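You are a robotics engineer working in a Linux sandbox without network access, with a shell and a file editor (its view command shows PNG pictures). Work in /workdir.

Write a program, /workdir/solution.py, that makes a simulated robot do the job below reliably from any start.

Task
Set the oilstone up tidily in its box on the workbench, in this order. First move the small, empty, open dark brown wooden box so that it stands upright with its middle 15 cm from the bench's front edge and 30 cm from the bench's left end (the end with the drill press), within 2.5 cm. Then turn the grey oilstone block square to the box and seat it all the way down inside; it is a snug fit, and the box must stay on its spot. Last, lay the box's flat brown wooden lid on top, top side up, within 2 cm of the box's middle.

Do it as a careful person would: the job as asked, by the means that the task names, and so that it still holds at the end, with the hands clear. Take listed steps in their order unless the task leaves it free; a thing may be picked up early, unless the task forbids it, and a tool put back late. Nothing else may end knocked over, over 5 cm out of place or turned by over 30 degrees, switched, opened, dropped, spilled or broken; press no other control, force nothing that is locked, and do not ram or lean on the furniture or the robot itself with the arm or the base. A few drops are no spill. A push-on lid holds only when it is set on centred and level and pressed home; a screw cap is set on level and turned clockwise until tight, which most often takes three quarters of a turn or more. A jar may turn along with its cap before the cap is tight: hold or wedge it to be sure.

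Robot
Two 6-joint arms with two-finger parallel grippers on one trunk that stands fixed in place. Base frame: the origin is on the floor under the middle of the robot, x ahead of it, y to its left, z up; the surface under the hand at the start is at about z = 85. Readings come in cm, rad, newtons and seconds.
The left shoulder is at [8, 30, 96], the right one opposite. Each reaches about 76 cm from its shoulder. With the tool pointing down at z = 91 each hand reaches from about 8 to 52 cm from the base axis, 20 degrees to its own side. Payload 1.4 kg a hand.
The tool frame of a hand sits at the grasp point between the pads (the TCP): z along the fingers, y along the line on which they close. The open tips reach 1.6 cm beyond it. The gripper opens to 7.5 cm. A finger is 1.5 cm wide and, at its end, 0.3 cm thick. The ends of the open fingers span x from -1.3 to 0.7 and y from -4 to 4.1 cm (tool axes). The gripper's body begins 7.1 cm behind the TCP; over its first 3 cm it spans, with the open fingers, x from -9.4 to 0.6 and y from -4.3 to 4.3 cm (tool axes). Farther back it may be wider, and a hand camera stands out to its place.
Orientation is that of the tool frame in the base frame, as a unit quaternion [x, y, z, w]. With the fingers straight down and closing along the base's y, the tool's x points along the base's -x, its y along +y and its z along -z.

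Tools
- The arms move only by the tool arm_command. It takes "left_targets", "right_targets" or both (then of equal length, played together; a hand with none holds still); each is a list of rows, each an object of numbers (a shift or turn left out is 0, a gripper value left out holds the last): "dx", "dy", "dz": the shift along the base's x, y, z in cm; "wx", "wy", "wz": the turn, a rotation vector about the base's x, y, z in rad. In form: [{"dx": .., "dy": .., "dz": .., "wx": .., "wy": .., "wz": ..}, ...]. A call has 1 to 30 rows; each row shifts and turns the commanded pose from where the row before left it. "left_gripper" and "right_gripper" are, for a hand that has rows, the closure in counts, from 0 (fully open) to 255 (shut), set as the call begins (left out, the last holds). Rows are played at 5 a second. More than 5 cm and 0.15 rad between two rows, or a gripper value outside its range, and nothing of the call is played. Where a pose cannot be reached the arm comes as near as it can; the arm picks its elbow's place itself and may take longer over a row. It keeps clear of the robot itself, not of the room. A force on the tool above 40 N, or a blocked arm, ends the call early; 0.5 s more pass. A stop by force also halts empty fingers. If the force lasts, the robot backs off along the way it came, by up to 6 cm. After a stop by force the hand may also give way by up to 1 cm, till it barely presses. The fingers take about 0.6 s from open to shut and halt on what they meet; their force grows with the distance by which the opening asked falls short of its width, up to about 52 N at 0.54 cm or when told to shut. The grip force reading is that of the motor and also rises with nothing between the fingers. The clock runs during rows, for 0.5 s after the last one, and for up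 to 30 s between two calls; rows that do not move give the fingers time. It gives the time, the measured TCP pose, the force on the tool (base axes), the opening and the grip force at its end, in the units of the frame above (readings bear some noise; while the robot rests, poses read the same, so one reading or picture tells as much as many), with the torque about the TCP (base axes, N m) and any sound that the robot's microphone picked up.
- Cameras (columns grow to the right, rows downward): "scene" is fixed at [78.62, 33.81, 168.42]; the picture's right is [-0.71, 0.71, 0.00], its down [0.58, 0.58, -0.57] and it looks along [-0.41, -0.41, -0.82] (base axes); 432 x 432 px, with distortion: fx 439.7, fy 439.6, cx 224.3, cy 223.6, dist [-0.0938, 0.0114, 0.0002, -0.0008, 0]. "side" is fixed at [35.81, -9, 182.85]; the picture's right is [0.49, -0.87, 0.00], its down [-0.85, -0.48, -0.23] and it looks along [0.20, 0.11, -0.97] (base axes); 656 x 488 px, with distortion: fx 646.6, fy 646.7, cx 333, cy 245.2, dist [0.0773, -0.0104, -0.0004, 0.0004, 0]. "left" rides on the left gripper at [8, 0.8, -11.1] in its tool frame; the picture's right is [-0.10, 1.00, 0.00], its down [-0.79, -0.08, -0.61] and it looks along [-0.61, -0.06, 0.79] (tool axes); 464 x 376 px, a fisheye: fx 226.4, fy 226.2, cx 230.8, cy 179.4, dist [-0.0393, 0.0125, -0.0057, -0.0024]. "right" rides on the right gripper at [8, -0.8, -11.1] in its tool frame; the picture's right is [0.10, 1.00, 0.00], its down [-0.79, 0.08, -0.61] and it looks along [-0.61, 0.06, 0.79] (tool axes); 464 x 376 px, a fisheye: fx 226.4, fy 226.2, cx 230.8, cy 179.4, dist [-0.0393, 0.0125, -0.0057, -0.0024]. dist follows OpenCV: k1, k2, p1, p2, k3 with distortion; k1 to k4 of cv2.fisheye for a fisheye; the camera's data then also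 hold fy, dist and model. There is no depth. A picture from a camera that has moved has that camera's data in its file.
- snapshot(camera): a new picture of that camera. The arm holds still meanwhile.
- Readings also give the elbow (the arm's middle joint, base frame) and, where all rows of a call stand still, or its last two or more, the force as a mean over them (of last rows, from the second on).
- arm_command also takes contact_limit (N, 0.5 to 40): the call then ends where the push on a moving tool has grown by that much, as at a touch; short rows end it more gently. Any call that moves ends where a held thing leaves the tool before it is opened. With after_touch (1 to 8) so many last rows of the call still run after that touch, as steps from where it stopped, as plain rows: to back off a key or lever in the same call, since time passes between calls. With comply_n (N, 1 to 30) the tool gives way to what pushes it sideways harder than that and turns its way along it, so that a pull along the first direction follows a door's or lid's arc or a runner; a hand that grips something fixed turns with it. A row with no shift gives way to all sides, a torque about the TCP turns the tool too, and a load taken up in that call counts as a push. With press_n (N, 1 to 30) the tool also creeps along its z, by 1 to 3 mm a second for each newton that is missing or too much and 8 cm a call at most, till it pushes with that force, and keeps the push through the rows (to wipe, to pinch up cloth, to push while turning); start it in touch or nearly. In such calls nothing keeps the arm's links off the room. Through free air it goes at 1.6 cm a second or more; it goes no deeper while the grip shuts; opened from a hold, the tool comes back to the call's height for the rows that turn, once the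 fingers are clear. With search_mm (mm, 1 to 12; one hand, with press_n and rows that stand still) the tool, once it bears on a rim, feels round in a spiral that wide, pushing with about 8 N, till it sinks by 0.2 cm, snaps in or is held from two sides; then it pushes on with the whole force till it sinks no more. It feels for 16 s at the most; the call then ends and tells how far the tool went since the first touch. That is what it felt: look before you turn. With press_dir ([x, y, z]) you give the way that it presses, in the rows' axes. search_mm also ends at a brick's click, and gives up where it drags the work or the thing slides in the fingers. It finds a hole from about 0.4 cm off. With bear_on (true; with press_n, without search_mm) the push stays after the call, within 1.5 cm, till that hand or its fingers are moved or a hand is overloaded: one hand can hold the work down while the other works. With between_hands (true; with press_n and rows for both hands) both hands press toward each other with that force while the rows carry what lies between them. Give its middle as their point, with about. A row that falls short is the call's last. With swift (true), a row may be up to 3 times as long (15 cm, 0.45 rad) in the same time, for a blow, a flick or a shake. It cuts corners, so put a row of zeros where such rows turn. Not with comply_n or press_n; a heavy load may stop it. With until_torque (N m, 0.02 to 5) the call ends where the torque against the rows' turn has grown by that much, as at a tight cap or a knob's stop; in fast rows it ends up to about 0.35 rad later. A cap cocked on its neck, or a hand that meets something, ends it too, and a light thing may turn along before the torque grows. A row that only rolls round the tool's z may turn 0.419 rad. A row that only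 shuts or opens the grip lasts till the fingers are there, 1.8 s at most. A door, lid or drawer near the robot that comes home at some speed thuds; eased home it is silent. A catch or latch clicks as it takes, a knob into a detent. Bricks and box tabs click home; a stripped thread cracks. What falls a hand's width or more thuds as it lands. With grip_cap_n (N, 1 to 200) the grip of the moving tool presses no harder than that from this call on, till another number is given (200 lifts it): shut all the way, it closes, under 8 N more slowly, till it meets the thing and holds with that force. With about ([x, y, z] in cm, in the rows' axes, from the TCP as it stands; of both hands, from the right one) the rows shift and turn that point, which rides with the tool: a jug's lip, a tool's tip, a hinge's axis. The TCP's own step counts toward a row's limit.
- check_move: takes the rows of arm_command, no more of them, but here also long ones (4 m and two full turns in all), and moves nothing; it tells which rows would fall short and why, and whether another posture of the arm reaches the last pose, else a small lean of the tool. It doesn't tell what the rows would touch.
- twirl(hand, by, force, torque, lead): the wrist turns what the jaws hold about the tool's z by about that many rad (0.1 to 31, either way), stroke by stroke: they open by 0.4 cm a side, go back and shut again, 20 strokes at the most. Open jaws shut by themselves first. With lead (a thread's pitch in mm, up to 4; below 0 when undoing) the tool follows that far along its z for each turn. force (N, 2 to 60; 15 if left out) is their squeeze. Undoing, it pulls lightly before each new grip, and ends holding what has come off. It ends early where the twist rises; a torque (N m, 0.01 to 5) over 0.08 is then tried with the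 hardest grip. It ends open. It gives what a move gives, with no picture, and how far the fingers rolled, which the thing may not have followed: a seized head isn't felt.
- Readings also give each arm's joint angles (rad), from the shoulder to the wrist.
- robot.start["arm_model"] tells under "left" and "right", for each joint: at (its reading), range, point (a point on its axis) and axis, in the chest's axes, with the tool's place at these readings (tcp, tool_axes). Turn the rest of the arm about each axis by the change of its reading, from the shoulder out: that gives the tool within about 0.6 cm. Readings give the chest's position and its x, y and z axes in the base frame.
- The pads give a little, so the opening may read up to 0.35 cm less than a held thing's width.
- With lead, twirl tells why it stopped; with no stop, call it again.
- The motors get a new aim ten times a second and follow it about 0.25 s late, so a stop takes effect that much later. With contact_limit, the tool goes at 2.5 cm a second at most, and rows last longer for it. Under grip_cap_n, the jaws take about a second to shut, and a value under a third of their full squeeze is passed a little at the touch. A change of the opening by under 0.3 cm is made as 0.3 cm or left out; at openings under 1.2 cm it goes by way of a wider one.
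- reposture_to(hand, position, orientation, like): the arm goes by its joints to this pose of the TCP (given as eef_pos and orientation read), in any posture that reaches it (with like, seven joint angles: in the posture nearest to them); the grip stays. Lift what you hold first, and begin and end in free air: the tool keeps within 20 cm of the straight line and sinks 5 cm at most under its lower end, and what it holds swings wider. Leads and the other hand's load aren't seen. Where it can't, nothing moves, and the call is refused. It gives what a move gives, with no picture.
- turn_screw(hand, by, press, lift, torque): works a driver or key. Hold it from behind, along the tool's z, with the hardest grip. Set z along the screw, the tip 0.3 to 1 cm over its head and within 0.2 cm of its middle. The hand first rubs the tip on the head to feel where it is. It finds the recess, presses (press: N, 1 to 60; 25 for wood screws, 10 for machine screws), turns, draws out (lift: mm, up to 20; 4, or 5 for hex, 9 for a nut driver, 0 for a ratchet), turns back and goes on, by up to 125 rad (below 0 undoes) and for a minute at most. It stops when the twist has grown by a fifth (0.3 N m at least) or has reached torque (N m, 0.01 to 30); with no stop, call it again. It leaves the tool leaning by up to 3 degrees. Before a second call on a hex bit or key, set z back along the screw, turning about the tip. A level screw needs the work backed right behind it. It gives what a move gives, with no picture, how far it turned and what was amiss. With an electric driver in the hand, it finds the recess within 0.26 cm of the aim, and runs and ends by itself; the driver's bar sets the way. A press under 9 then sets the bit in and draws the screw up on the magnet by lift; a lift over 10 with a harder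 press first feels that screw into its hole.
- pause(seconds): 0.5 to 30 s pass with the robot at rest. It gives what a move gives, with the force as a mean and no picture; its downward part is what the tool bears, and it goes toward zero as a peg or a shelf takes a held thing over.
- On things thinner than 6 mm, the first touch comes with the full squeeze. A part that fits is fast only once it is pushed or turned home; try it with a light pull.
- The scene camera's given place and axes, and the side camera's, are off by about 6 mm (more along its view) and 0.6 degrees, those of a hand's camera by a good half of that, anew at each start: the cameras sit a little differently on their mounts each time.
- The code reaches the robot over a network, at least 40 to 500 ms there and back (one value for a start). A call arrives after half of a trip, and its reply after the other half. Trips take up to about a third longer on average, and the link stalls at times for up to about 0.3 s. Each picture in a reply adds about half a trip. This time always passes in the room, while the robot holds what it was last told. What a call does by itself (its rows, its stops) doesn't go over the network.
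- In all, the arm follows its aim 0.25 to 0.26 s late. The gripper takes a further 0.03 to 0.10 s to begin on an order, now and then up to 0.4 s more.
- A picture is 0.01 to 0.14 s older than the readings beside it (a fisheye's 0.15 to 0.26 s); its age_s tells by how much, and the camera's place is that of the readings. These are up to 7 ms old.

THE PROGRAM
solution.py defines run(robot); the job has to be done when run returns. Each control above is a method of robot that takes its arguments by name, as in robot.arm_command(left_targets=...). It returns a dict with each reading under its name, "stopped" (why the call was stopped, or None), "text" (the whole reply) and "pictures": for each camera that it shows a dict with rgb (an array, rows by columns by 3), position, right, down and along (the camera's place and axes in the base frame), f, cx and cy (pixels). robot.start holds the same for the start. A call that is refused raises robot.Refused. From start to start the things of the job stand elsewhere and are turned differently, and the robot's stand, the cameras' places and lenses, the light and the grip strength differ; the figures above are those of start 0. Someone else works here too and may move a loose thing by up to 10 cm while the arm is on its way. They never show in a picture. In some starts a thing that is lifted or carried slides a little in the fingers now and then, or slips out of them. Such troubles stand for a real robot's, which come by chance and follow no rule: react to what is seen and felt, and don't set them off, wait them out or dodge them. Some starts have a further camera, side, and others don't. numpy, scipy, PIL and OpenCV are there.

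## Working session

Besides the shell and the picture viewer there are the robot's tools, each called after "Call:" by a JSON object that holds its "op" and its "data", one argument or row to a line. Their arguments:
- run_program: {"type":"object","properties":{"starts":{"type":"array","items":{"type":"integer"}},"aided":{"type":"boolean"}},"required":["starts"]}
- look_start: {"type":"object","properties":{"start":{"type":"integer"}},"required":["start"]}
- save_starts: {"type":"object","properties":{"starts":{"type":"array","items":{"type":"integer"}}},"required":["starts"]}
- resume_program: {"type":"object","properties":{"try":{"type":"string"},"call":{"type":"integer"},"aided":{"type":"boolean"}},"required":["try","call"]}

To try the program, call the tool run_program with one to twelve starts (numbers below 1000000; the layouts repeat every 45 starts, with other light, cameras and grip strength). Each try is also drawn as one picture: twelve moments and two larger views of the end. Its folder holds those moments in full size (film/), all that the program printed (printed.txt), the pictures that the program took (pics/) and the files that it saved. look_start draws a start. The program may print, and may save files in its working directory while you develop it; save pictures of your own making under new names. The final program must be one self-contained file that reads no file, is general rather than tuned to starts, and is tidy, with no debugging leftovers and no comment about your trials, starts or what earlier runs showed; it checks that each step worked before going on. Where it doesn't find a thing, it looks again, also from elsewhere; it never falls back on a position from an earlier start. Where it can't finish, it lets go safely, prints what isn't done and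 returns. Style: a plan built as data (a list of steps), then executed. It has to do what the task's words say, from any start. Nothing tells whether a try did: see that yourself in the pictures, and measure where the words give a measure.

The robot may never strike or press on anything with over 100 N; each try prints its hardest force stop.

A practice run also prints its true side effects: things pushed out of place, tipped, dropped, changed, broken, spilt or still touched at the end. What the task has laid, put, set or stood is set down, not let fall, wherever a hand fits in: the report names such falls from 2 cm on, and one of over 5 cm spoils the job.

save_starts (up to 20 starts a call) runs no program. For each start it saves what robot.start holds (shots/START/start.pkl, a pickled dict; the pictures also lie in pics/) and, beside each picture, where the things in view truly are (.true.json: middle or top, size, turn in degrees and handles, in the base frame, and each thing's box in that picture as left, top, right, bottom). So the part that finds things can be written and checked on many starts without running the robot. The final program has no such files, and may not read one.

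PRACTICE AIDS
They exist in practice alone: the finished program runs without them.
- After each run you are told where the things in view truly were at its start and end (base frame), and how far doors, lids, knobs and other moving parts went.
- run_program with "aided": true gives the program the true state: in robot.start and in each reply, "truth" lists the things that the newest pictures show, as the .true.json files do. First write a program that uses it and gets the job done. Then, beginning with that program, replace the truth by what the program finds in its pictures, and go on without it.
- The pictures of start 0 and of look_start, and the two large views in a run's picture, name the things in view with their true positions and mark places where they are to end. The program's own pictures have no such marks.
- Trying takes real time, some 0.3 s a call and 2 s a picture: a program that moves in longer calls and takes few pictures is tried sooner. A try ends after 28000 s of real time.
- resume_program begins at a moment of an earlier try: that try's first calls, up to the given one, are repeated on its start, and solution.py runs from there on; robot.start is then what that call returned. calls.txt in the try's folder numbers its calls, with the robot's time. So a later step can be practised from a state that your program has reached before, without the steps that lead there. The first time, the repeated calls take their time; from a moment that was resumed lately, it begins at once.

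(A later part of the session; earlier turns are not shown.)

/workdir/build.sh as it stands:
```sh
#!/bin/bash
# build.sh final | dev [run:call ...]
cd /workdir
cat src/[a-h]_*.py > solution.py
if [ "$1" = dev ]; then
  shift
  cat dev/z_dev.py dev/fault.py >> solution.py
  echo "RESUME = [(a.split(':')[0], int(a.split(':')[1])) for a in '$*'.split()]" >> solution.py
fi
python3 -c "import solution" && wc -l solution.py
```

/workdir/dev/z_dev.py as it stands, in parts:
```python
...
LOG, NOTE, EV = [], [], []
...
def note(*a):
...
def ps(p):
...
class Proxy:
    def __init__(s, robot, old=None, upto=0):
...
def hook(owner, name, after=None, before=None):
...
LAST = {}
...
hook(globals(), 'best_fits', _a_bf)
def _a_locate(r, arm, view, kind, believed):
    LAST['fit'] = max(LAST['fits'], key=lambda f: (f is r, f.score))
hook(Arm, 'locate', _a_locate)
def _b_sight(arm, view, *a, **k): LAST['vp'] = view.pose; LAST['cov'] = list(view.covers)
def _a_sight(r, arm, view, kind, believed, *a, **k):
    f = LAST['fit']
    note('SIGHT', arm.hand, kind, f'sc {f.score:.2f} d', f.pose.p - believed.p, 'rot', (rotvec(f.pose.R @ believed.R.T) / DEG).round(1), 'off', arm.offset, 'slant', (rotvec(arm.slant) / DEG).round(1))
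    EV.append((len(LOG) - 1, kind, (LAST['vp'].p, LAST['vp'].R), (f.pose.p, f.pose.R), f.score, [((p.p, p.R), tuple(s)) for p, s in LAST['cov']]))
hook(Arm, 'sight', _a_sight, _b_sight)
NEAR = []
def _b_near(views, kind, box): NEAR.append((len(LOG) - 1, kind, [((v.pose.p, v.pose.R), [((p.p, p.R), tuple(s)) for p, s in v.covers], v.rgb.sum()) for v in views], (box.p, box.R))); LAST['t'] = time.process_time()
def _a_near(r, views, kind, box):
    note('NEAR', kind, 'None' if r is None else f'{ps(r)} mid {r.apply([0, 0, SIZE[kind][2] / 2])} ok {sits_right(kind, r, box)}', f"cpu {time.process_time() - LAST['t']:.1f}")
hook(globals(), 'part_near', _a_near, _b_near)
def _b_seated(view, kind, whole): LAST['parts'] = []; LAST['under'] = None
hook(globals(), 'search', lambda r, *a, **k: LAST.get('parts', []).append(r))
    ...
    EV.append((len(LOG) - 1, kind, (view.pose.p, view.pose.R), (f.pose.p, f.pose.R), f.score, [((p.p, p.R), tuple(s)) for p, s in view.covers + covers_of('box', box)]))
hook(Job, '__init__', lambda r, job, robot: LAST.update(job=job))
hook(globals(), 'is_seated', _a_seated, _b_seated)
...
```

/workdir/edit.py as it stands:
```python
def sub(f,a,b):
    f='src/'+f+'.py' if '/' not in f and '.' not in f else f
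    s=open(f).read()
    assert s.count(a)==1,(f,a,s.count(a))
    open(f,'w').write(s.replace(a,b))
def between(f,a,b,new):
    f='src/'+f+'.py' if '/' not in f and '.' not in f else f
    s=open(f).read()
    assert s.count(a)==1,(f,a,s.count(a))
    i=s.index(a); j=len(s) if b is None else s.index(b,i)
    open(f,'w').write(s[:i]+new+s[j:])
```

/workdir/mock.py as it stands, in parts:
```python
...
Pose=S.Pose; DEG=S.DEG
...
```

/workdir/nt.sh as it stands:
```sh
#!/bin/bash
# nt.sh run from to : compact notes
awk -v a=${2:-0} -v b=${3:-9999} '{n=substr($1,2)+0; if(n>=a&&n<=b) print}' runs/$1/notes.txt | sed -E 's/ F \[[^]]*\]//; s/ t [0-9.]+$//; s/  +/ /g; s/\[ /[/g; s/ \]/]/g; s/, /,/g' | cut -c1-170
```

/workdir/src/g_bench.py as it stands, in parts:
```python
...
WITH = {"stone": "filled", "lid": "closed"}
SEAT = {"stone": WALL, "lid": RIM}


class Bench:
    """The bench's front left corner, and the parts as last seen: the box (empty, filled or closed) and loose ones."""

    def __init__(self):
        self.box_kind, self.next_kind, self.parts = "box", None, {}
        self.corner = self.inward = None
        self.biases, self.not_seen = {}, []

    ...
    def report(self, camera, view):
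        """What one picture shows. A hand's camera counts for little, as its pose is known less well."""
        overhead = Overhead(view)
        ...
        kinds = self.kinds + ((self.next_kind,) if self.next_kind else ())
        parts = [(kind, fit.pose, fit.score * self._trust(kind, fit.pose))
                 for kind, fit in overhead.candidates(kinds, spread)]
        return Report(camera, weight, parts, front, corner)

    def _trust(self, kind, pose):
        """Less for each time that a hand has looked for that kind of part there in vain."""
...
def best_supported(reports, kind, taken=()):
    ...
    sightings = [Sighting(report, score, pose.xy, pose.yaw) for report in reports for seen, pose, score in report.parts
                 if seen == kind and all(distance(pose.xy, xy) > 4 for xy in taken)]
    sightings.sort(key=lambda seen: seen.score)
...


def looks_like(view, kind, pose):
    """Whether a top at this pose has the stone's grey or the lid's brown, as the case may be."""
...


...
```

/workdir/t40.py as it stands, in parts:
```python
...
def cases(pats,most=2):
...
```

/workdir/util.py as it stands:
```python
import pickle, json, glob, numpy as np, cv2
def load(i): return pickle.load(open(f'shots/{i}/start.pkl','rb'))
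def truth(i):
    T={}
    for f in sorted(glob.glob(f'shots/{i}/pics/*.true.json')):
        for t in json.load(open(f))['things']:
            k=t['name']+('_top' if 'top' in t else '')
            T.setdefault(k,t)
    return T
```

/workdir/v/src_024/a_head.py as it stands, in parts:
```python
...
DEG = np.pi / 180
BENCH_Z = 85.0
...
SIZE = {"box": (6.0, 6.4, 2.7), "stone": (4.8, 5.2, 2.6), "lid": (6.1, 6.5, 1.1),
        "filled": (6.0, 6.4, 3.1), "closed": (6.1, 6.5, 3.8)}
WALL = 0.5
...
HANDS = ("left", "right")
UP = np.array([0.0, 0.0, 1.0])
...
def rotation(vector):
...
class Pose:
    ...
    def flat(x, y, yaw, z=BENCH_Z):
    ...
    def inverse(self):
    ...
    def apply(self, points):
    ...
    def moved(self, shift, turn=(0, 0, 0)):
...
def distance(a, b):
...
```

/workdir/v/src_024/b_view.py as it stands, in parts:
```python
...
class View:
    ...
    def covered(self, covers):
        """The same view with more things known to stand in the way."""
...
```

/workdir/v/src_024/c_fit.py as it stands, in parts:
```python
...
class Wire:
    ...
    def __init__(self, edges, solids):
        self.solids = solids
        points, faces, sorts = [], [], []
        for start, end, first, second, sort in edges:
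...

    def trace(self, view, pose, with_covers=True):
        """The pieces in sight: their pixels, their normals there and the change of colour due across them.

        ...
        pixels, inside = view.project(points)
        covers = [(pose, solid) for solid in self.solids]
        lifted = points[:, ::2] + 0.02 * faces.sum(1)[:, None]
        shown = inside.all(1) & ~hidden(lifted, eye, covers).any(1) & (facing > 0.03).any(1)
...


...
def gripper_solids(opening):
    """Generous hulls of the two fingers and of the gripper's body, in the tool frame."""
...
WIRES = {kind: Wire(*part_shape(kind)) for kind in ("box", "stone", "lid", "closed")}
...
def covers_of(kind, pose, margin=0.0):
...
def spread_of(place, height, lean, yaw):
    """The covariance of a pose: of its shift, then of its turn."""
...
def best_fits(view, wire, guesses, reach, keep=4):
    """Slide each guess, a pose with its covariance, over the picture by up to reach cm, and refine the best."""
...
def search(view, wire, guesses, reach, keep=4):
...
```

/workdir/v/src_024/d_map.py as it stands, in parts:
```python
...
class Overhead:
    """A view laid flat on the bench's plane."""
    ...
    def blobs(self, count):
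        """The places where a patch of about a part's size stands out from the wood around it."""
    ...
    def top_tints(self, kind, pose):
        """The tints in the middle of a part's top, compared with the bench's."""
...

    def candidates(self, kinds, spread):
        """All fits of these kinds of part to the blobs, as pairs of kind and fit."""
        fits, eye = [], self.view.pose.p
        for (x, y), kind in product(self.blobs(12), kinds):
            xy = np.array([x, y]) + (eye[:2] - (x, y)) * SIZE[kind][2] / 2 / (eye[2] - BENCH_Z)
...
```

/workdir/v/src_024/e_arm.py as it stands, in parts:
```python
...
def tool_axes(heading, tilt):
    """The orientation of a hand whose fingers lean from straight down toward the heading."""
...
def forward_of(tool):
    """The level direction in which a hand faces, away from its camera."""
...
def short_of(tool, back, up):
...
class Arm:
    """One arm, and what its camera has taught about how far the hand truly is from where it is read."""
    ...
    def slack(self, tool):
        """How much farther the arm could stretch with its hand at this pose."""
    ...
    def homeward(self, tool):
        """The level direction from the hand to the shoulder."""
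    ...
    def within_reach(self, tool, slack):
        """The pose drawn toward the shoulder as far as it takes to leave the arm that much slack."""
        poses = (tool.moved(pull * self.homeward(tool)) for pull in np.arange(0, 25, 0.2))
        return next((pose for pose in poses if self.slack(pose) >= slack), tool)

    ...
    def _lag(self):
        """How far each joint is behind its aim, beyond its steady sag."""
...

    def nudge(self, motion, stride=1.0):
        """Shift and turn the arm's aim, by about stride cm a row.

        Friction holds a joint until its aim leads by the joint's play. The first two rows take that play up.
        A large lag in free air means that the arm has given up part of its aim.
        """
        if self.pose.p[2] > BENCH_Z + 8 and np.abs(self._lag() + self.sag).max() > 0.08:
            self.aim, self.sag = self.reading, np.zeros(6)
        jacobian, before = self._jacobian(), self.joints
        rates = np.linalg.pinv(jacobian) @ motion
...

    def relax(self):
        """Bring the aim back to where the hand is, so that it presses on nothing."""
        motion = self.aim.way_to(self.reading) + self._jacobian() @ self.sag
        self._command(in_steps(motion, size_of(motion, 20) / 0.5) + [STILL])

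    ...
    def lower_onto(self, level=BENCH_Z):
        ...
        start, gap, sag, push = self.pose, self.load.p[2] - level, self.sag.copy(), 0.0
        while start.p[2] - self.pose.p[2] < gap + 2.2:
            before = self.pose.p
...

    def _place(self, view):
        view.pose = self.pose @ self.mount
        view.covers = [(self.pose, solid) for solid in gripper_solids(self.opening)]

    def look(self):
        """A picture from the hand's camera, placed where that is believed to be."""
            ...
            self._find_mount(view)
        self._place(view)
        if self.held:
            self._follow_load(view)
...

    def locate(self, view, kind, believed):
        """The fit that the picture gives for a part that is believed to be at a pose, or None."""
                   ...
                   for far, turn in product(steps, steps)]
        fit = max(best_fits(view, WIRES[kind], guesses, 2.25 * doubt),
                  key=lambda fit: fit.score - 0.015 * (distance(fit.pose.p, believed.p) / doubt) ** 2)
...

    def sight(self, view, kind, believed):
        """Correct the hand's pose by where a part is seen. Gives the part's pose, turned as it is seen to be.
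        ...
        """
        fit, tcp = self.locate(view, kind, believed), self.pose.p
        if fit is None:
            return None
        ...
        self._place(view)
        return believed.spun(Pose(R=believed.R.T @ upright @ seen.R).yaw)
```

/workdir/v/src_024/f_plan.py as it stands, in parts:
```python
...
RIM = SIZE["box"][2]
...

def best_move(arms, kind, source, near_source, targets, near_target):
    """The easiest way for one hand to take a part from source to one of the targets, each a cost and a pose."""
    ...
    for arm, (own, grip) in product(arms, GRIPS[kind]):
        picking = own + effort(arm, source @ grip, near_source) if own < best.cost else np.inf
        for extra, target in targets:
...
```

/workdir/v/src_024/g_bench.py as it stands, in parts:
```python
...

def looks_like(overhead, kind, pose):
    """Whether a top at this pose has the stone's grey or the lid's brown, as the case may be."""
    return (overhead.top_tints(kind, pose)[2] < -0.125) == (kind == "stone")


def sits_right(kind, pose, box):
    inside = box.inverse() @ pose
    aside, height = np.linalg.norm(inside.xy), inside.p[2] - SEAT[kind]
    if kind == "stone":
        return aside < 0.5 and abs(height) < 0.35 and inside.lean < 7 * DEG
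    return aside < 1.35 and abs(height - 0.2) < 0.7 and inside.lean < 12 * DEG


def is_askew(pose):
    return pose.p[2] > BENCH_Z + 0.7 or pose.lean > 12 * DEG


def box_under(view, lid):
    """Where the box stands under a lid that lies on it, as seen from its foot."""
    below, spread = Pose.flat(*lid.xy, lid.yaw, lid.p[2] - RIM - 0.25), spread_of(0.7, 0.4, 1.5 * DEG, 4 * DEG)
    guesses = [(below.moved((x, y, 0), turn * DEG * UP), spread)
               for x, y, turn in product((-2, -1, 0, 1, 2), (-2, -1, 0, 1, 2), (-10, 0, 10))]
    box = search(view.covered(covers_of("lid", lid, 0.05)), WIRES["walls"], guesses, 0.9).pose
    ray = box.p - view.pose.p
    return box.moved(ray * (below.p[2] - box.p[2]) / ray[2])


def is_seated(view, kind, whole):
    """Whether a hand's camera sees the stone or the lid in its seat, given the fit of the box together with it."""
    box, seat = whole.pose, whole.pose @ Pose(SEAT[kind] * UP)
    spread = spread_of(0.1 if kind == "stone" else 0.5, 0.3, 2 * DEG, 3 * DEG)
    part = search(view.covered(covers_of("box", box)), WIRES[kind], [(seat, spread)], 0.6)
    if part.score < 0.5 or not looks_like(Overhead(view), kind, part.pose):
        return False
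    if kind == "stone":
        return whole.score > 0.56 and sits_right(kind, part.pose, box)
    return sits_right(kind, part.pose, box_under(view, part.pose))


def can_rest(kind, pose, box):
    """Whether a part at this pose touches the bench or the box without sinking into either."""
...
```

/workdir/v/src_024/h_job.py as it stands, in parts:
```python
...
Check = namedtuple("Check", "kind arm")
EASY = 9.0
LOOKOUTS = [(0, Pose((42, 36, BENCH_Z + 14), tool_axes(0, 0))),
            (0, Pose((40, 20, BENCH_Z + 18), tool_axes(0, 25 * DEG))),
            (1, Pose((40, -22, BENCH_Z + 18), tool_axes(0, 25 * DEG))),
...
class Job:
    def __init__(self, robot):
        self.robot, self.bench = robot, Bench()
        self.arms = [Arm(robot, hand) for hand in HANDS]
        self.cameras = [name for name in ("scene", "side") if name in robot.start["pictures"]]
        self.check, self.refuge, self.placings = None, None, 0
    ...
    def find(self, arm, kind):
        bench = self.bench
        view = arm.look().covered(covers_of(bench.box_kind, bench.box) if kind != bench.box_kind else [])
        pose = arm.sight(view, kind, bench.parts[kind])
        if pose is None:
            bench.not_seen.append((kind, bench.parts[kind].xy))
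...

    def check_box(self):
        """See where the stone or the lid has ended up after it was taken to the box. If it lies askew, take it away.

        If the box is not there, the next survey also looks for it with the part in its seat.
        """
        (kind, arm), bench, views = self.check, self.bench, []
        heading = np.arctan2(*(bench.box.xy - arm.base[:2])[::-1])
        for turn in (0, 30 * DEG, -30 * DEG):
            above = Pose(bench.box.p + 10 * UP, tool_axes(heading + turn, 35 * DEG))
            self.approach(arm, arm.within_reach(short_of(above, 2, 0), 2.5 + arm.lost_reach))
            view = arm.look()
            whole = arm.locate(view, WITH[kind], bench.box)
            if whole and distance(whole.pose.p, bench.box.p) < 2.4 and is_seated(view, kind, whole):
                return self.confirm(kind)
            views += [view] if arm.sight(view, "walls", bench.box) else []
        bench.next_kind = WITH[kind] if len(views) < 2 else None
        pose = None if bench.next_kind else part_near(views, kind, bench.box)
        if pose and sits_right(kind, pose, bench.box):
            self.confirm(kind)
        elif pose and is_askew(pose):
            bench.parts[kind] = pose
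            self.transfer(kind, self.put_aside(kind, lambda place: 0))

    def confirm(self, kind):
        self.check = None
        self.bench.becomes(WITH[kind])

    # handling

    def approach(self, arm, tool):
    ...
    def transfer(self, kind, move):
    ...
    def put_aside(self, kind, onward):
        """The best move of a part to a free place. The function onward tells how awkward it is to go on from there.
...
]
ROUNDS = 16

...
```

```bash
cd /workdir && cat > /tmp/e.py <<'EOF'
from edit import *
# wires with attached covers
sub('c_fit','''        self.solids = solids
        points''','''        self.solids, self.neighbours = solids, []
        points''')
sub('c_fit','''    def trace(self, view, pose, with_covers=True):''','''    def among(self, covers, pose):
        """The same wire with covers that stand around it at this pose, and that go with it to any other."""
        wire = copy(self)
        wire.neighbours = [(pose.inverse() @ at, solid) for at, solid in covers]
        return wire

    def trace(self, view, pose, with_covers=True):''')
sub('c_fit','''        covers = [(pose, solid) for solid in self.solids]
''','''        covers = [(pose, solid) for solid in self.solids] + [(pose @ at, solid) for at, solid in self.neighbours]
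''')
sub('e_arm','''    def locate(self, view, kind, believed):''','''    def locate(self, view, kind, believed, covers=()):''')
sub('e_arm','''best_fits(view, WIRES[kind], guesses, 2.25 * doubt),''','''best_fits(view, WIRES[kind].among(covers, believed), guesses, 2.25 * doubt),''')
sub('e_arm','''    def sight(self, view, kind, believed):''','''    def sight(self, kind, believed, covers):''')
sub('e_arm','''        fit, tcp = self.locate(view, kind, believed), self.pose.p
''','''        fit, tcp = self.locate(self.look(), kind, believed, covers), self.pose.p
''')
sub('e_arm','''        self._place(view)
        return believed''','''        return believed''')
sub('e_arm','''    def _place(self, view):
        view.pose = self.pose @ self.mount
        view.covers = [(self.pose, solid) for solid in gripper_solids(self.opening)]

''','')
sub('e_arm','''        self._place(view)
        if self.held:''','''        view.pose = self.pose @ self.mount
        view.covers = [(self.pose, solid) for solid in gripper_solids(self.opening)]
        if self.held:''')
sub('h_job','''        view = arm.look().covered(covers_of(bench.box_kind, bench.box) if kind != bench.box_kind else [])
        pose = arm.sight(view, kind, bench.parts[kind])
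''','''        covers = [] if kind == bench.box_kind else covers_of(bench.box_kind, bench.box)
        pose = arm.sight(kind, bench.parts[kind], covers)
''')
# lost aim
sub('e_arm','''    def nudge(self, motion, stride=1.0):''','''    def _drop_lost_aim(self):
        """A large lag in free air means that the arm has given up part of its aim."""
        if self.pose.p[2] > BENCH_Z + 8 and np.abs(self._lag() + self.sag).max() > 0.08:
            self.aim, self.sag = self.reading, np.zeros(6)

    def nudge(self, motion, stride=1.0):''')
sub('e_arm','''        A large lag in free air means that the arm has given up part of its aim.
        """
        if self.pose.p[2] > BENCH_Z + 8 and np.abs(self._lag() + self.sag).max() > 0.08:
            self.aim, self.sag = self.reading, np.zeros(6)
''','''        """
        self._drop_lost_aim()
''')
sub('e_arm','''presses on nothing."""
''','''presses on nothing."""
        self._drop_lost_aim()
''')
sub('e_arm','''        poses = (tool.moved(pull * self.homeward(tool)) for pull in np.arange(0, 25, 0.2))
        return next((pose for pose in poses if self.slack(pose) >= slack), tool)''','''        for pull in np.arange(0, 25, 0.2):
            pose = tool.moved(pull * self.homeward(tool))
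            if self.slack(pose) >= slack:
                break
        return pose''')
sub('e_arm','gap + 2.2:','gap + 3:')
# grips on leaning parts
sub('f_plan','''def best_move(''','''def uphill(grip, part):
    """The grip shifted toward the raised end of a leaning part."""
    ahead = forward_of(grip)
    return grip.moved(ahead * np.clip(2.4 * part.R[2] @ ahead, -1.3, 1.3))


def best_move(''')
sub('f_plan','''        picking = own''','''        grip = uphill(grip, source) if source.lean > 5 * DEG else grip
        picking = own''')
# survey: reach and distance
sub('d_map','''    def candidates(self, kinds, spread):
        """All fits of these kinds of part to the blobs, as pairs of kind and fit."""''','''    def candidates(self, kinds, places, spread):
        """All fits of these kinds of part to the blobs at these places, as pairs of kind and fit."""''')
sub('d_map','product(self.blobs(12), kinds)','product(places, kinds)')
sub('g_bench','''    def __init__(self):
        self.box_kind''','''    def __init__(self, shoulders):
        self.shoulders = shoulders
        self.box_kind''')
sub('g_bench','''        parts = [(kind, fit.pose, fit.score * self._trust(kind, fit.pose))
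                 for kind, fit in overhead.candidates(kinds, spread)]''','''        places = [xy for xy in overhead.blobs(12) if min(distance(xy, at) for at in self.shoulders) < REACH]
        parts = [(kind, fit.pose, fit.score * self._trust(kind, fit.pose))
                 for kind, fit in overhead.candidates(kinds, places, spread)
                 if kind != self.next_kind or distance(fit.pose.xy, self.box.xy) < 14]''')
sub('g_bench','''SEAT = {"stone": WALL, "lid": RIM}
''','''SEAT = {"stone": WALL, "lid": RIM}
REACH = 70.0
''')
sub('g_bench','''all(distance(pose.xy, xy) > 4 for xy in taken)''','''all(distance(pose.xy, xy) > 4.8 for xy in taken)''')
sub('h_job','''        self.robot, self.bench = robot, Bench()
        self.arms = [Arm(robot, hand) for hand in HANDS]
''','''        self.robot, self.arms = robot, [Arm(robot, hand) for hand in HANDS]
        self.bench = Bench([arm.base[:2] for arm in self.arms])
''')
between('g_bench','def looks_like(',None,'''def looks_like(overhead, kind, pose):
    """Whether a top at this pose has the stone's grey or the lid's brown, as the case may be."""
    return (overhead.top_tints(kind, pose)[2] < -0.125) == (kind == "stone")


def is_askew(pose):
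    return pose.p[2] > BENCH_Z + 0.7 or pose.lean > 12 * DEG


def off_centre(view, lid):
    """How far a lid that lies about level on the box is from the box's middle, judged by the box's foot."""
    below = Pose.flat(*lid.xy, lid.yaw, lid.p[2] - RIM - 0.25)
    guesses = [(below.moved((x, y, 0), turn * DEG * UP), spread_of(0.7, 0.4, 1.5 * DEG, 4 * DEG))
               for x, y, turn in product((-2, -1, 0, 1, 2), (-2, -1, 0, 1, 2), (-10, 0, 10))]
    box = search(view.covered(covers_of("lid", lid, 0.05)), WIRES["walls"], guesses, 0.9)
    ray = box.pose.p - view.pose.p
    inside = box.pose.moved(ray * (below.p[2] - box.pose.p[2]) / ray[2]).inverse() @ lid
    return np.linalg.norm(inside.xy) if box.score > 0.3 and inside.lean < 12 * DEG else np.inf


def is_seated(view, kind, box):
    """Whether a hand's camera sees the stone or the lid in its seat, if the box is at this pose."""
    seat, spread = box @ Pose(SEAT[kind] * UP), spread_of(0.1 if kind == "stone" else 0.5, 0.3, 2 * DEG, 3 * DEG)
    part = search(view.covered(covers_of("box", box)), WIRES[kind], [(seat, spread)], 0.6)
    if part.score < 0.5 or not looks_like(Overhead(view), kind, part.pose):
        return False
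    if kind == "lid":
        return off_centre(view, part.pose) < 0.8
    inside = seat.inverse() @ part.pose
    return np.linalg.norm(inside.xy) < 0.5 and abs(inside.p[2]) < 0.35 and inside.lean < 7 * DEG


def part_near(views, kind, box):
    """The stone or the lid, lying anyhow in, on or against the box: its fit in each view, or none if they disagree."""
    wire, underside, rim = WIRES[kind], Pose(-SIZE[kind][2] / 2 * UP), box.p + RIM * UP
    leans = [lean * DEG * rotation(way * np.pi / 4 * UP)[0] for lean, way in product((14, 28, 42), range(8))]
    turns = [rotation(yaw * DEG * UP) @ rotation(lean) for yaw in range(0, 180, 15) for lean in [0 * UP] + leans]
    found = []
    for view in views:
        overhead = Overhead(view)
        for far in np.arange(-4.5, 4.6, 1.5):
            middle = rim + far * (rim - view.pose.p) / distance(rim, view.pose.p)
            guesses = [(Pose(middle, turn) @ underside, spread_of(1, 1, 8 * DEG, 8 * DEG)) for turn in turns]
            found += [fit for fit in best_fits(view, wire, guesses, 5.5, keep=5)
                      if distance(fit.pose.p, rim) < 8 and looks_like(overhead, kind, fit.pose)]
    tracks = [[search(view, wire, [(fit.pose, spread_of(0.4, 0.4, 2.5 * DEG, 2.5 * DEG))], 1.2) for view in views]
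              for fit in sorted(found, key=lambda fit: -fit.score)[:20]]
    return max((track for track in tracks if mean_score(track) > 0.55), key=mean_score, default=[])


def mean_score(fits):
    return sum(fit.score for fit in fits) / max(len(fits), 1)
''')
between('h_job','    def check_box(self):','    def confirm(','''    def check_box(self):
        """See where the stone or the lid has ended up after it was taken to the box. If it lies askew, take it away.

        If the box is not there, the next survey also looks for it with the part in its seat.
        """
        (kind, arm), bench, views, seated = self.check, self.bench, [], []
        heading = np.arctan2(*(bench.box.xy - arm.base[:2])[::-1])
        for turn in (0, 30 * DEG, -30 * DEG):
            above = Pose(bench.box.p + 10 * UP, tool_axes(heading + turn, 35 * DEG))
            self.approach(arm, arm.within_reach(short_of(above, 2, 0), 2.5 + arm.lost_reach))
            views.append(arm.look())
            whole = arm.locate(views[-1], WITH[kind], bench.box)
            if whole and distance(whole.pose.p, bench.box.p) < 4 and is_seated(views[-1], kind, whole.pose):
                seated.append(whole)
                if whole.score > CLEAR[kind]:
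                    return self.confirm(kind)
        loose = part_near(views, kind, bench.box)
        if mean_score(seated) > mean_score(loose):
            self.confirm(kind)
        elif not loose:
            bench.next_kind = None if arm.locate(views[-1], bench.box_kind, bench.box) else WITH[kind]
        elif kind == "lid" and np.median([off_centre(view, fit.pose) for view, fit in zip(views, loose)]) < 1.3:
            self.confirm(kind)
        elif is_askew(loose[-1].pose):
            bench.parts[kind] = loose[-1].pose
            self.transfer(kind, self.put_aside(kind, lambda place: 0))

''')
sub('h_job','''EASY = 9.0
''','''EASY = 9.0
CLEAR = {"stone": 0.6, "lid": 0.55}
''')
sub('h_job','ROUNDS = 16','ROUNDS = 24')
EOF
PYTHONPATH=. python3 /tmp/e.py && python3 - <<'EOF'
from edit import *
f='dev/z_dev.py'
sub(f,"def _a_locate(r, arm, view, kind, believed):\n","def _a_locate(r, arm, view, kind, believed, *a):\n    LAST['vp'] = view.pose; LAST['cov'] = list(view.covers)\n")
sub(f,"def _b_sight(arm, view, *a, **k): LAST['vp'] = view.pose; LAST['cov'] = list(view.covers)\n","")
sub(f,"def _a_sight(r, arm, view, kind, believed, *a, **k):","def _a_sight(r, arm, kind, believed, *a, **k):")
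sub(f,"hook(Arm, 'sight', _a_sight, _b_sight)","hook(Arm, 'sight', _a_sight)")
between(f,"def _a_near(","hook(globals(), 'part_near'","""def _a_near(r, views, kind, box):
    note('NEAR', kind, 'None' if not r else f'{ps(r[-1].pose)} mid {r[-1].pose.apply([0, 0, SIZE[kind][2] / 2])} sc {np.array([f.score for f in r])}', f"cpu {time.process_time() - LAST['t']:.1f}")
""")
between(f,"def _b_seated(","hook(Job, '__init__'","""def _b_seated(view, kind, box): LAST['parts'] = []; LAST['whole'] = LAST['fit'].score
hook(globals(), 'search', lambda r, *a, **k: LAST.get('parts', []).append(r))
hook(globals(), 'off_centre', lambda r, *a: note('OFFC', round(r, 2), f"walls {LAST['fit'].score:.2f}"))
def _a_seated(r, view, kind, box):
    f = LAST['parts'][0]
    note('SEATED', kind, r, f"whole {LAST['whole']:.2f} part {f.score:.2f}", ps(box.inverse() @ f.pose), f"far {distance(box.p, LAST['job'].bench.box.p):.1f}", 'tint', Overhead(view).top_tints(kind, f.pose))
    EV.append((len(LOG) - 1, kind, (view.pose.p, view.pose.R), (f.pose.p, f.pose.R), f.score, [((p.p, p.R), tuple(s)) for p, s in view.covers + covers_of('box', box)]))
""")
EOF
: > dev/fault.py; ./build.sh dev; sed -n 1,200p mock.py | head -120
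```

```text
1523 solution.py
# crude stand-in for the simulator: ideal arms, flat-shaded pictures; only for smoke tests of the program's flow
import sys,os,copy,importlib.util,numpy as np,cv2
from util import *
from kin import Kin,IDX,Rot
spec=importlib.util.spec_from_file_location('solution','/workdir/solution.py'); S=importlib.util.module_from_spec(spec); spec.loader.exec_module(S)
Pose=S.Pose; DEG=S.DEG
COL={'box':(70,52,44),'stone':(125,120,105),'lid':(105,85,72),'finger':(35,35,35)}
class Mock:
    class Refused(Exception): pass
    def __init__(s,i,opt):
        s.opt=opt; st=load(i); T=truth(i); s.s0=st; t=T['workbench left end_top']['top']; s.corner=(t[0]-13,t[1]+22)
        s.P={k:Pose.flat(*T[n]['centre'][:2],T[n]['yaw']*DEG) for k,n in (('box','oilstone box'),('stone','oilstone'),('lid','oilstone box lid'))}
        s.k={h:Kin(st['arm_model'][h],np.array(st['chest position'])) for h in S.HANDS}; s.q={h:s.k[h].at.copy() for h in S.HANDS}
        s.tool={h:Pose(st[h+'_eef_pos'],Rot.from_quat(st[h+'_orientation']).as_matrix()) for h in S.HANDS}; s.aim=dict(s.tool)
        s.mount={h:s.tool[h].inverse()@S.View(st['pictures'][h]).pose for h in S.HANDS}; s.op={h:7.5 for h in S.HANDS}; s.held={}; s.n=0; s.rays={}
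        s.start=copy.copy(st); s.start['pictures']={c:s.pic(c) for c in st['pictures'] if c not in opt.get('no',())}
    def boxes(s):
        for k,p in s.P.items():
            for so in S.WIRES[k].solids: yield k,p,-so.offsets[3:],so.offsets[:3]
    def pic(s,c):
        pic=dict(s.s0['pictures'][c])
        if c in S.HANDS:
            p=s.tool[c]@s.mount[c]; pic.update(position=list(p.p),right=list(p.R[:,0]),down=list(p.R[:,1]),along=list(p.R[:,2]))
        v=S.View(pic); H,W=v.rgb.shape[:2]
        if c not in s.rays:
            uv=np.stack(np.meshgrid(np.arange(W),np.arange(H)),-1).reshape(-1,1,2).astype(float); K=np.array([[v.focal[0],0,v.centre[0]],[0,v.focal[1],v.centre[1]],[0,0,1]])
            xy=(cv2.fisheye.undistortPoints(uv,K,v.dist) if v.fisheye else cv2.undistortPoints(uv,K,v.dist)).reshape(-1,2); s.rays[c]=np.c_[np.clip(xy,-50,50),np.ones(len(xy))]
        d=s.rays[c]@v.pose.R.T; o=v.pose.p; t=(85-o[2])/np.minimum(d[:,2],-1e-6); g=o+t[:,None]*d
        on=(g[:,0]>s.corner[0])&(g[:,1]<s.corner[1])&(g[:,0]<120); im=np.where(on[:,None],(190.,145,85),(80.,75,62)); t=np.where(on,t,1e9)
        if c in s.opt.get('blind',()): on[:]=False
        for k,p,lo,hi in s.boxes():
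            if (c,k) in s.opt.get('hide',()): continue
            oo=(o-p.p)@p.R; dd=d@p.R+1e-12; a,b=(lo-oo)/dd,(hi-oo)/dd; tn=np.minimum(a,b); t0=tn.max(1); hit=(t0<np.maximum(a,b).min(1))&(t0>0)&(t0<t)
            im[hit]=np.array(COL[k])*np.array([.55,.7,1.])[tn[hit].argmax(1)][:,None]; t[hit]=t0[hit]
        pic['rgb']=np.clip(cv2.GaussianBlur(im.reshape(H,W,3),(0,0),.8)+np.random.randn(H,W,3)*1.5,0,255).astype(np.uint8)
        if c in s.opt.get('blind',()): pic['rgb'][:]=60
        return pic
    def snapshot(s,camera): return {'pictures':{camera:s.pic(camera)},'stopped':None}
    def rest(s,k,p):
        b=s.P['box']; d=S.distance(p.xy,b.xy)
        if k=='stone' and d<0.9: return 85.5
        if k!='box' and d<3.2: return 87.7
        return 85.
    def drop(s,h):
        k,rel=s.held.pop(h); p=s.P[k]; z=s.rest(k,p)
        s.P[k]=s.P['box'].raised(.5) if z==85.5 else Pose.flat(*p.xy,p.yaw,z)
    def arm_command(s,**kw):
        h='left' if 'left_targets' in kw else 'right'; rows=kw[h+'_targets']; s.n+=1; stopped=None
        if not 1<=len(rows)<=30: raise s.Refused('rows')
        for r in rows:
            m=np.array([r[c] for c in('dx','dy','dz','wx','wy','wz')])
            if np.linalg.norm(m[:3])>5 or np.linalg.norm(m[3:])>.15: raise s.Refused('row too long')
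        g=kw.get(h+'_gripper')
        if g==0:
            s.op[h]=7.5
            if h in s.held: s.drop(h)
        if g==255:
            s.op[h]=0
            for k,p in sorted(s.P.items(),key=lambda kp:-kp[1].p[2]):
                rel=s.tool[h].inverse()@p
                if np.linalg.norm(rel.apply((0,0,S.SIZE[k][2]/2)))<3.2 and not (k=='stone' and p.p[2]==85.5):
                    s.op[h]=S.SIZE[k][int(np.argmax(np.abs(rel.R[1])))]-.08; s.held[h]=(k,rel); break
        for r in rows: s.aim[h]=s.aim[h].moved([r['dx'],r['dy'],r['dz']],[r['wx'],r['wy'],r['wz']])
        t=s.aim[h]; qa=s.k[h].ik(t.p,t.R,s.q[h],n=200)[0]; q=np.clip(s.q[h],qa-S.JOINT_PLAY,qa+S.JOINT_PLAY); t=Pose(*s.k[h].fk(q))
        if h in s.held:
            k,rel=s.held[h]; p=t@rel; z=s.rest(k,p); z=86.35 if z==85.5 else z
            if p.p[2]<z and s.P[k].p[2]>z-.3: t=t.raised(z-p.p[2]); q=s.k[h].ik(t.p,t.R,q,n=200)[0]
            old=s.P[k]; s.P[k]=t@rel
            if k=='box' and s.P['stone'].p[2]>85.4:
                for o in ('stone','lid'):
                    if S.distance(s.P[o].xy,old.xy)<2: s.P[o]=s.P[k]@old.inverse()@s.P[o]
        s.q[h],s.tool[h]=q,t
        f=s.opt.get('fault')
        if f and f(s,h): stopped='the held thing left the tool'; s.op[h]=0; s.aim[h]=t
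        r={'stopped':stopped,'clock':s.n}
        for a in S.HANDS: r.update({a+'_eef_pos':list(s.tool[a].p.round(2)),a+'_orientation':Rot.from_matrix(s.tool[a].R).as_quat(),a+'_joint angles':np.insert(s.q[a],2,0),a+'_opening':s.op[a],a+'_contact_force':0})
        return r
def once(cond,act):
    done=[]
    def f(s,h):
        if not done and cond(s,h): done.append(1); return act(s,h)
    return f
def near(k,d): return lambda s,h: h in s.held and s.held[h][0]==k and S.distance(s.P[k].xy,s.P['box'].xy)<d
def put(k,rel):
    def a(s,h): s.held.pop(h); s.P[k]=s.P['box']@rel; return True
    return a
def shift(k,v):
    def a(s,h):
        for o in s.P:
            if o!=k and S.distance(s.P[o].xy,s.P[k].xy)<1: s.P[o]=s.P[o].moved(v)
        s.P[k]=s.P[k].moved(v)
    return a
holding=lambda k: lambda s,h: h in s.held and s.held[h][0]==k
CASES={'plain':{},'noside':{'no':('side',)},'blind':{'blind':('side',),'hide':[('scene','lid')]},'gone':{'hide':[(c,'lid') for c in('scene','side','left','right')]},
 'perch':{'fault':once(near('stone',3),put('stone',Pose((.3,0,1.7),S.rotation((0,-24*DEG,0)))))},
 'perch2':{'fault':once(near('stone',3),put('stone',Pose((0,.3,1.7),S.rotation((24*DEG,0,0)))))},
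 'beside':{'fault':once(near('stone',8),put('stone',Pose((6.5,1,0),S.rotation((0,0,.2)))))},
 'lidoff':{'fault':once(near('lid',3),put('lid',Pose((1.8,.5,3.1),S.rotation((0,0,.2)))))},
 'lidlean':{'fault':once(near('lid',3),put('lid',Pose((0,5.4,1.4),S.rotation((-27*DEG,0,0)))))},
 'boxmoved':{'fault':once(holding('stone'),shift('box',(-3,-6,0)))},'filledmoved':{'fault':once(holding('lid'),shift('box',(-3,5,0)))}}
if __name__=='__main__':
    cv2.setNumThreads(1); i=int(sys.argv[1])
    for case in sys.argv[2:]:
        os.makedirs(f'/workdir/runs/mock_{case}',exist_ok=True); os.chdir('/workdir'); m=Mock(i,CASES[case]); os.chdir(f'/workdir/runs/mock_{case}')
        for l in ('LOG','NOTE','EV','NEAR'): getattr(S,l,[]).clear()
        print('==',case); S.run(m); print({k:(p.p-(m.corner[0]+15,m.corner[1]-30,85)).round(1).tolist() for k,p in m.P.items()})
```

```bash
cd /workdir && export OMP_NUM_THREADS=1 && cat > t43.py <<'EOF'
from t40 import *
for d,c,views,t,b in cases(sys.argv[1:],3):
    k=c['kind']; box=Pose(*c['box']); rel=np.array(t['centre'])-np.r_[b['centre'][:2],0]
    if len(views)<3: continue
    s=f"{d[5:]} {c['views'][0]['i']} {k} true {rel} t{t.get('tilt')} | "
    tr=part_near(views,k,box)
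    if tr:
      s+=f"raw {tr[-1].pose.apply([0,0,SIZE[k][2]/2])-np.r_[box.xy,0]} "
      for v,o,f in zip(views,c['views'],tr):
        a=Arm.__new__(Arm); a.doubt=2.0; a.reading=Pose(*o['tool']); a.offset=np.zeros(3); a.slant=np.eye(3)
        w=a.locate(v.covered(covers_of(k,f.pose,0.05)),'box' if k=='stone' else 'filled',box)
        if w is None: s+=' --'; continue
        p=box@w.pose.inverse()@f.pose; s+=f" {w.score:.2f}{p.apply([0,0,SIZE[k][2]/2])-np.r_[box.xy,0]}l{p.lean/DEG:.0f}"
    print(s,flush=True)
EOF
(python3 t43.py 'runs/01*' 'runs/023*' 'runs/024_start1[368]' > v/o1.txt 2>&1 &); python3 t43.py 'runs/024_start19' 'runs/024_start2*' > v/o2.txt 2>&1; sleep 15; cat v/o1.txt v/o2.txt | cut -c1-190
```

```text
011_start4 57 stone true [-4.7 17.5 86.3] t0 | 
011_start4 111 stone true [-4.4 17.5 86.3] t0 | 
012_start3 54 stone true [-9.  -1.8 86.3] t0 | 
023_start13 67 stone true [ 0.1 -0.2 88.9] t32 | raw [ 0.1 -0.1 88.5]  0.72[-0.2  0.  89.3]l34 0.68[-0.  -0.2 89.1]l33 0.64[-0.  -0.2 89.1]l33
023_start13 75 stone true [ 0.1 -0.2 88.9] t32 | raw [-0.4  0.1 89.2]  0.59[-0.6  0.2 89.5]l27 0.68[-0.4 -0.  89.3]l26 0.62[-0.  -0.2 89.1]l32
023_start13 86 stone true [ 0.1 -0.2 88.9] t32 | raw [-0.4  0.3 88.8]  0.68[-0.3  0.1 89.4]l33 0.67[-0.5 -0.1 89.3]l26 0.63[-0.1 -0.1 89.1]l32
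023_start14 56 stone true [-6.3  1.3 86.3] t0 | raw [-5.   0.5 86.1]  0.61[-6.9  2.  87.1]l1 0.67[-6.3  1.7 86.4]l2 0.56[-6.3  2.  86.6]l1
023_start16 103 lid true [ -4.3 -26.4  85.5] t0 | 
023_start18 245 lid true [  3.4 -45.5  85.5] t0 | 
024_start13 121 lid true [-8.3  4.1 85.5] t180 | 
024_start16 64 stone true [ 0.2  0.4 88.9] t35 | raw [-0.1  0.5 88.8]  0.61[ 0.2  0.3 89. ]l36 0.75[ 0.   0.3 89.1]l36 0.60[-0.1  0.3 89. ]l39
024_start18 64 stone true [ 0.7  0.2 88. ] t36 | raw [ 1.   0.2 87.8]  0.62[ 0.8  0.  88. ]l41 0.77[ 0.6  0.  88.1]l37 0.61[ 0.6  0.2 88.1]l36
024_start18 73 stone true [ 0.7  0.2 88. ] t36 | raw [ 0.7  0.4 88.2]  0.63[-3.1  1.5 89.6]l36 0.67[-2.5  0.1 87.9]l40 0.61[ 0.6  0.2 88.1]l36
024_start18 94 stone true [ 0.7  0.1 88. ] t36 | raw [ 1.4 -0.3 88.1]  0.53[-2.   1.4 87.8]l41 0.61[-2.4  0.  88. ]l38 0.64[ 0.6  0.2 88.1]l36
024_start18 245 stone true [-9.  -6.5 86.3] t0 | 
024_start19 61 stone true [ 0.  -2.5 89. ] t0 | raw [ 0.  -2.3 88.9]  0.71[-0.1 -2.4 89.1]l0 0.69[-0.2 -2.4 89.4]l1 0.63[-0.1 -2.3 89.3]l2
024_start19 78 stone true [-2.3 -5.6 86.3] t0 | raw [ 0.8 -1.7 86.3]  0.63[-2.7 -5.5 86.6]l1 0.65[-2.9 -5.7 86.8]l1 0.45[-2.7 -5.3 86.8]l3
024_start19 117 stone true [-11.8  -3.2  86.3] t0 | 
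024_start19 150 stone true [-8.7  1.  86.3] t0 | 
024_start19 219 lid true [-1.2 -1.6 88.5] t13 | raw [-1.5 -1.9 88.4]  -- 0.51[ 1.1 -0.4 86. ]l6 --
024_start20 68 stone true [ 0.1 -0.1 88.9] t40 | raw [ 0.1 -0.1 88.8]  0.65[-0.1 -0.  89.1]l42 0.73[ 0.  -0.  89.1]l41 0.61[ 0.  -0.1 89.1]l39
024_start20 78 stone true [ 0.1 -0.1 88.9] t40 | raw [-0.8  0.1 88.6]  0.68[-0.   0.  89.1]l41 0.73[ 0.1 -0.  89.1]l40 0.61[ 0.1 -0.1 89.1]l39
024_start20 88 stone true [ 0.1 -0.1 88.9] t40 | raw [-0.8  0.1 88.6]  0.68[ 0. -0. 89.]l42 0.74[ 0.  -0.  89.1]l40 0.62[ 0.  -0.1 89.1]l39
024_start21 58 stone true [-0.8  0.8 89. ] t0 | raw [-0.9  0.8 89. ]  0.42[-2.4  1.6 88.1]l1 -- --
024_start21 88 stone true [-0.8  0.7 89. ] t0 | raw [-2.1  1.1 87.4]  -- -- --
024_start21 126 stone true [-0.8  0.7 89. ] t0 | raw [-2.   0.9 87.8]  -- -- --
024_start21 186 stone true [-1.2  0.5 89. ] t0 | raw [-2.9 -2.2 88.9]  0.50[-2.3  1.2 88.3]l1 -- --
024_start21 210 stone true [-1.2  0.5 89. ] t0 | raw [-1.6 -0.4 88.9]  0.64[-2.1  1.3 88.5]l3 -- --
024_start21 267 stone true [-9.6  3.3 86.3] t0 | 
```

```bash
cd /workdir && export OMP_NUM_THREADS=1 && (timeout 570 python3 mock.py 0 plain perch perch2 beside lidoff > v/o1.txt 2>&1 &) ; timeout 570 python3 mock.py 0 lidlean boxmoved filledmoved blind > v/o2.txt 2>&1; sleep 30; cat v/o1.txt v/o2.txt
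```

```text
== lidlean
Setback: the lid has left the fingers
Setback: the lid is not where it was
Setback: the lid is not where it was
Setback: the lid is not where it was
Setback: the fingers have missed the lid
Setback: the left hand does not get where it should
Setback: the left hand does not get where it should
Setback: the left hand does not get where it should
Setback: the left hand does not get where it should
Setback: the left hand does not get where it should
Setback: the left hand does not get where it should
Setback: the left hand does not get where it should
Setback: the left hand does not get where it should
Setback: the left hand does not get where it should
Setback: the left hand does not get where it should
Setback: the left hand does not get where it should
Setback: the left hand does not get where it should
Setback: the left hand does not get where it should
Setback: the left hand does not get where it should
Setback: the left hand does not get where it should
Setback: the left hand does not get where it should
Setback: the left hand does not get where it should
Not done: lay the lid on top
calls 209
{'box': [-0.2, -0.0, 0.0], 'stone': [-0.2, -0.0, 0.5], 'lid': [-10.9, -10.9, 0.0]}
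== boxmoved
Setback: the box is not where it was
The oilstone is set up in its box.
calls 168
{'box': [-0.2, 0.3, 0.0], 'stone': [-0.2, 0.3, 0.5], 'lid': [-0.3, 0.1, 2.7]}
== filledmoved
Setback: the filled is not where it was
The oilstone is set up in its box.
calls 171
{'box': [-0.3, 0.1, 0.0], 'stone': [-0.3, 0.1, 0.5], 'lid': [-0.4, 0.0, 2.7]}
== blind
The oilstone is set up in its box.
calls 115
{'box': [-0.2, 0.0, 0.0], 'stone': [-0.2, 0.0, 0.5], 'lid': [-0.3, -0.1, 2.7]}
```

```bash
cd /workdir && sleep 60; cat v/o1.txt; grep -n -e SETBACK -e PICK -e NEAR -e SIGHT runs/mock_lidlean/notes.txt | cut -d: -f2- | awk '/left the fingers/{f=1} f' | cut -c1-170 | head -30; ./nt.sh mock_lidlean 170 177
```

```text
[83] SETBACK the lid has left the fingers
[93] NEAR lid [58.77  6.76 86.26] y83.1 l35.4 mid [59.01  6.97 86.71] sc [0.55 0.61 0.64] cpu 5.1
[93] PICK lid left cost 10.3 tilt 32 twist 22 slack 3.1 -> twist 1 slack 12.9 lost 0.0 [46.49 -8.79 85.  ] y45.0 l0.0
[96] SIGHT left lid sc 0.41 d [-1.66  0.58  1.65] rot [ -2.8  -5.5 -18. ] off [0. 0. 0.] slant [0. 0. 0.]
[96] SETBACK the lid is not where it was
[103] NEAR lid [58.63  6.74 86.37] y85.3 l34.6 mid [58.86  6.95 86.82] sc [0.42 0.62 0.64] cpu 4.9
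[103] PICK lid left cost 11.2 tilt 31 twist 24 slack 3.2 -> twist 1 slack 12.9 lost 0.0 [46.49 -8.79 85.  ] y45.0 l0.0
[106] SIGHT left lid sc 0.42 d [-1.56  0.52  1.5 ] rot [ -2.2  -5.5 -19.6] off [0. 0. 0.] slant [0. 0. 0.]
[106] SETBACK the lid is not where it was
[113] NEAR lid [58.91  6.87 86.19] y82.2 l34.8 mid [59.15  7.08 86.64] sc [0.46 0.62 0.65] cpu 5.2
[113] PICK lid left cost 13.6 tilt 39 twist 21 slack 6.2 -> twist 0 slack 8.9 lost 0.0 [46.49 -8.79 86.1 ] y45.0 l20.0
[116] SIGHT left lid sc 0.39 d [-2.65  0.48  2.28] rot [ -1.5  -2.3 -12.8] off [0. 0. 0.] slant [0. 0. 0.]
[116] SETBACK the lid is not where it was
[123] NEAR lid [58.42  6.63 86.52] y87.3 l34.1 mid [58.65  6.84 86.97] sc [0.5  0.6  0.64] cpu 5.1
[123] PICK lid left cost 15.3 tilt 44 twist 27 slack 10.9 -> twist 0 slack 14.5 lost 0.0 [46.49 -8.79 86.1 ] y45.0 l20.0
[126] SIGHT left lid sc 0.48 d [-0.7   0.39  0.51] rot [ -7.  -12.6 -22.1] off [ 1.35  0.2  -0.24] slant [-3.2  3.6  0. ]
[129] SIGHT left lid sc 0.58 d [-0.84  1.15  0.1 ] rot [-1.3 -2.7 -0.5] off [ 2.43 -0.95 -0.22] slant [-2.7  5.5 -1. ]
[131] SIGHT left lid sc 0.71 d [ 0.94 -0.13 -0.66] rot [ 0.6 -0.3 -1.8] off [ 1.44 -0.76  0.37] slant [-3.9  5.3 -0.4]
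[133] SETBACK the fingers have missed the lid
[145] NEAR lid [59.14  6.98 86.  ] y80.4 l35.8 mid [59.38  7.19 86.45] sc [0.47 0.64 0.59] cpu 4.9
[145] PICK lid left cost 15.8 tilt 34 twist 19 slack 1.9 -> twist 1 slack 11.4 lost 0.0 [46.49 -8.79 85.  ] y45.0 l0.0
[148] SIGHT left lid sc 0.48 d [-0.93 -0.25  0.97] rot [  7.1  -8.9 -20.1] off [ 1.37  2.21 -1.4 ] slant [-14.1   4.4   5.5]
[150] SIGHT left lid sc 0.56 d [-0.18  0.77 -0.22] rot [-0.6 -0.4 -0.8] off [ 1.56  1.43 -1.18] slant [-14.    4.4   5.4]
[152] SIGHT left lid sc 0.49 d [0.25 0.52 0.06] rot [-1.8  0.1 -0.5] off [ 1.27  0.83 -1.22] slant [-12.7   3.8   5. ]
[164] SETBACK the left hand does not get where it should
[169] SETBACK the left hand does not get where it should
[176] SETBACK the left hand does not get where it should
[178] SETBACK the left hand does not get where it should
[180] SETBACK the left hand does not get where it should
[182] SETBACK the left hand does not get where it should
[170] cmd l [0. 0. -0.4] [0. 0. 0.] -> [np.float64(43.82),np.float64(-5.59),np.float64(87.35)] F 0 op 6.42 
[170] LOWERED [-0.42 0.3 0.02] load [44.25 -6.01 84.3] y46.7 l7.7
[171] cmd l [-2.77 1.75 0.45] [5.6 8.8 -0.7] -> [np.float64(44.35),np.float64(-6.34),np.float64(87.31)] F 0 op 6.42 
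[172] cmd l [0. 0. 0.] [0. 0. 0.] 0 -> [np.float64(44.44),np.float64(-6.46),np.float64(77.84)] F 0 op 7.5 
[173] cmd l [-0.53 1.18 3.] [-0. -0. 0.] -> [np.float64(45.31),np.float64(-6.59),np.float64(80.78)] F 0 op 7.5 
[173] miss [-0.53 0.49 0.06] [1. 3.1 -0.3]
[174] cmd l [0.35 2.97 3.5] [0. 0. -0.] -> [np.float64(46.93),np.float64(-1.96),np.float64(88.55)] F 0 op 7.5 
[175] cmd l [-3.27 2.43 8.67] [-0. -0. 0.] -> [np.float64(41.62),np.float64(2.9),np.float64(130.45)] F 0 op 7.5 
[176] cmd l [0. 0. 0.] [0. 0. 0.] -> [np.float64(40.46),np.float64(3.63),np.float64(131.6)] F 0 op 7.5 
[176] SETBACK the left hand does not get where it should
[177] cmd l [-19.46 29.35 -31.6] [-18. 80.8 134.8] -> [np.float64(-24.0),np.float64(25.36),np.float64(57.87)] F 0 op 7.5 
```

```bash
cd /workdir && cat v/o1.txt; ./nt.sh mock_lidlean 153 170 | sed 's/np.float64//g' | cut -c1-130
```

```text
[153] cmd l [1.18 0.24 -2.16] [-1.8 0.4 -0.6] -> [(57.42),(7.63),(89.01)] F 0 op 7.5 
[153] miss [-0.02 0.02 -0.] [-0. -0. 0.]
[154] cmd l [0. 0. 0.] [0. 0. 0.] 255 -> [(57.43),(7.63),(89.02)] F 0 op 6.42 
[155] cmd l [-0.45 0.21 3.2] [-0. 0. -0.] -> [(57.04),(7.82),(92.23)] F 0 op 6.42 
[155] miss [-0.06 0.02 -0.01] [0. -0. 0.]
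[156] snap left 
[156] LOAD lid sc 0.40 d [0. 0. 0.] rot [0. 0. 0.] at [58.74 7.16 89.22] y151.4 l35.8
[157] cmd l [0. -0. 0.58] [-0. -0. 0.] -> [(57.03),(7.83),(92.81)] F 0 op 6.42 
[157] miss [0.01 -0.01 -0.] [-0. -0. 0.]
[158] cmd l [-5.55 -3.63 -0.12] [-1.2 -5.5 -36.4] -> [(51.39),(4.22),(93.72)] F 0 op 6.42 
[159] cmd l [-6.91 -2.2 -1.] [-0.7 -4.9 -36.3] -> [(45.95),(1.2),(92.86)] F 0 op 6.42 
[160] cmd l [-7.5 -1.19 0.01] [1.9 -2.6 -36.2] -> [(45.47),(-5.75),(95.03)] F 0 op 6.42 
[161] cmd l [-6.28 5.08 -4.56] [12.3 19.5 -1.] -> [(43.33),(-3.6),(87.38)] F 0 op 6.42 
[162] snap left 
[162] LOAD lid sc 0.36 d [0. 0. 0.] rot [0. 0. 0.] at [43.92 -4. 84.26] y46.2 l11.3
[163] cmd l [-4.12 2.12 1.68] [5.6 9.8 1.3] -> [(46.63),(-7.7),(95.92)] F 0 op 6.42 
[164] cmd l [0. 0. 0.] [0. 0. 0.] -> [(46.63),(-7.7),(95.92)] F 0 op 6.42 
[164] SETBACK the left hand does not get where it should
[165] cmd l [0. 0. 0.] [0. 0. -0.] -> [(46.63),(-7.7),(95.92)] F 0 op 6.42 
[166] cmd l [-7.44 7.03 -5.45] [18.3 22.3 1.4] -> [(24.96),(10.53),(87.1)] F 0 op 6.42 
[167] snap left 
[167] LOAD lid sc 0.33 d [0. 0. 0.] rot [0. 0. 0.] at [24.19 11.06 84.72] y37.6 l38.8
[168] cmd l [14.26 -12.01 1.97] [-23.2 -31.9 -1.6] -> [(47.3),(-7.75),(87.17)] F 0 op 6.42 
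[169] cmd l [-5.69 4.11 -4.2] [8.5 13.3 0.7] -> [(44.24),(-5.89),(87.33)] F 0 op 6.42 
[169] SETBACK the left hand does not get where it should
[169] LOWER gap -0.72
[170] cmd l [0. 0. -0.4] [0. 0. 0.] -> [(43.82),(-5.59),(87.35)] F 0 op 6.42 
[170] LOWERED [-0.42 0.3 0.02] load [44.25 -6.01 84.3] y46.7 l7.7
```

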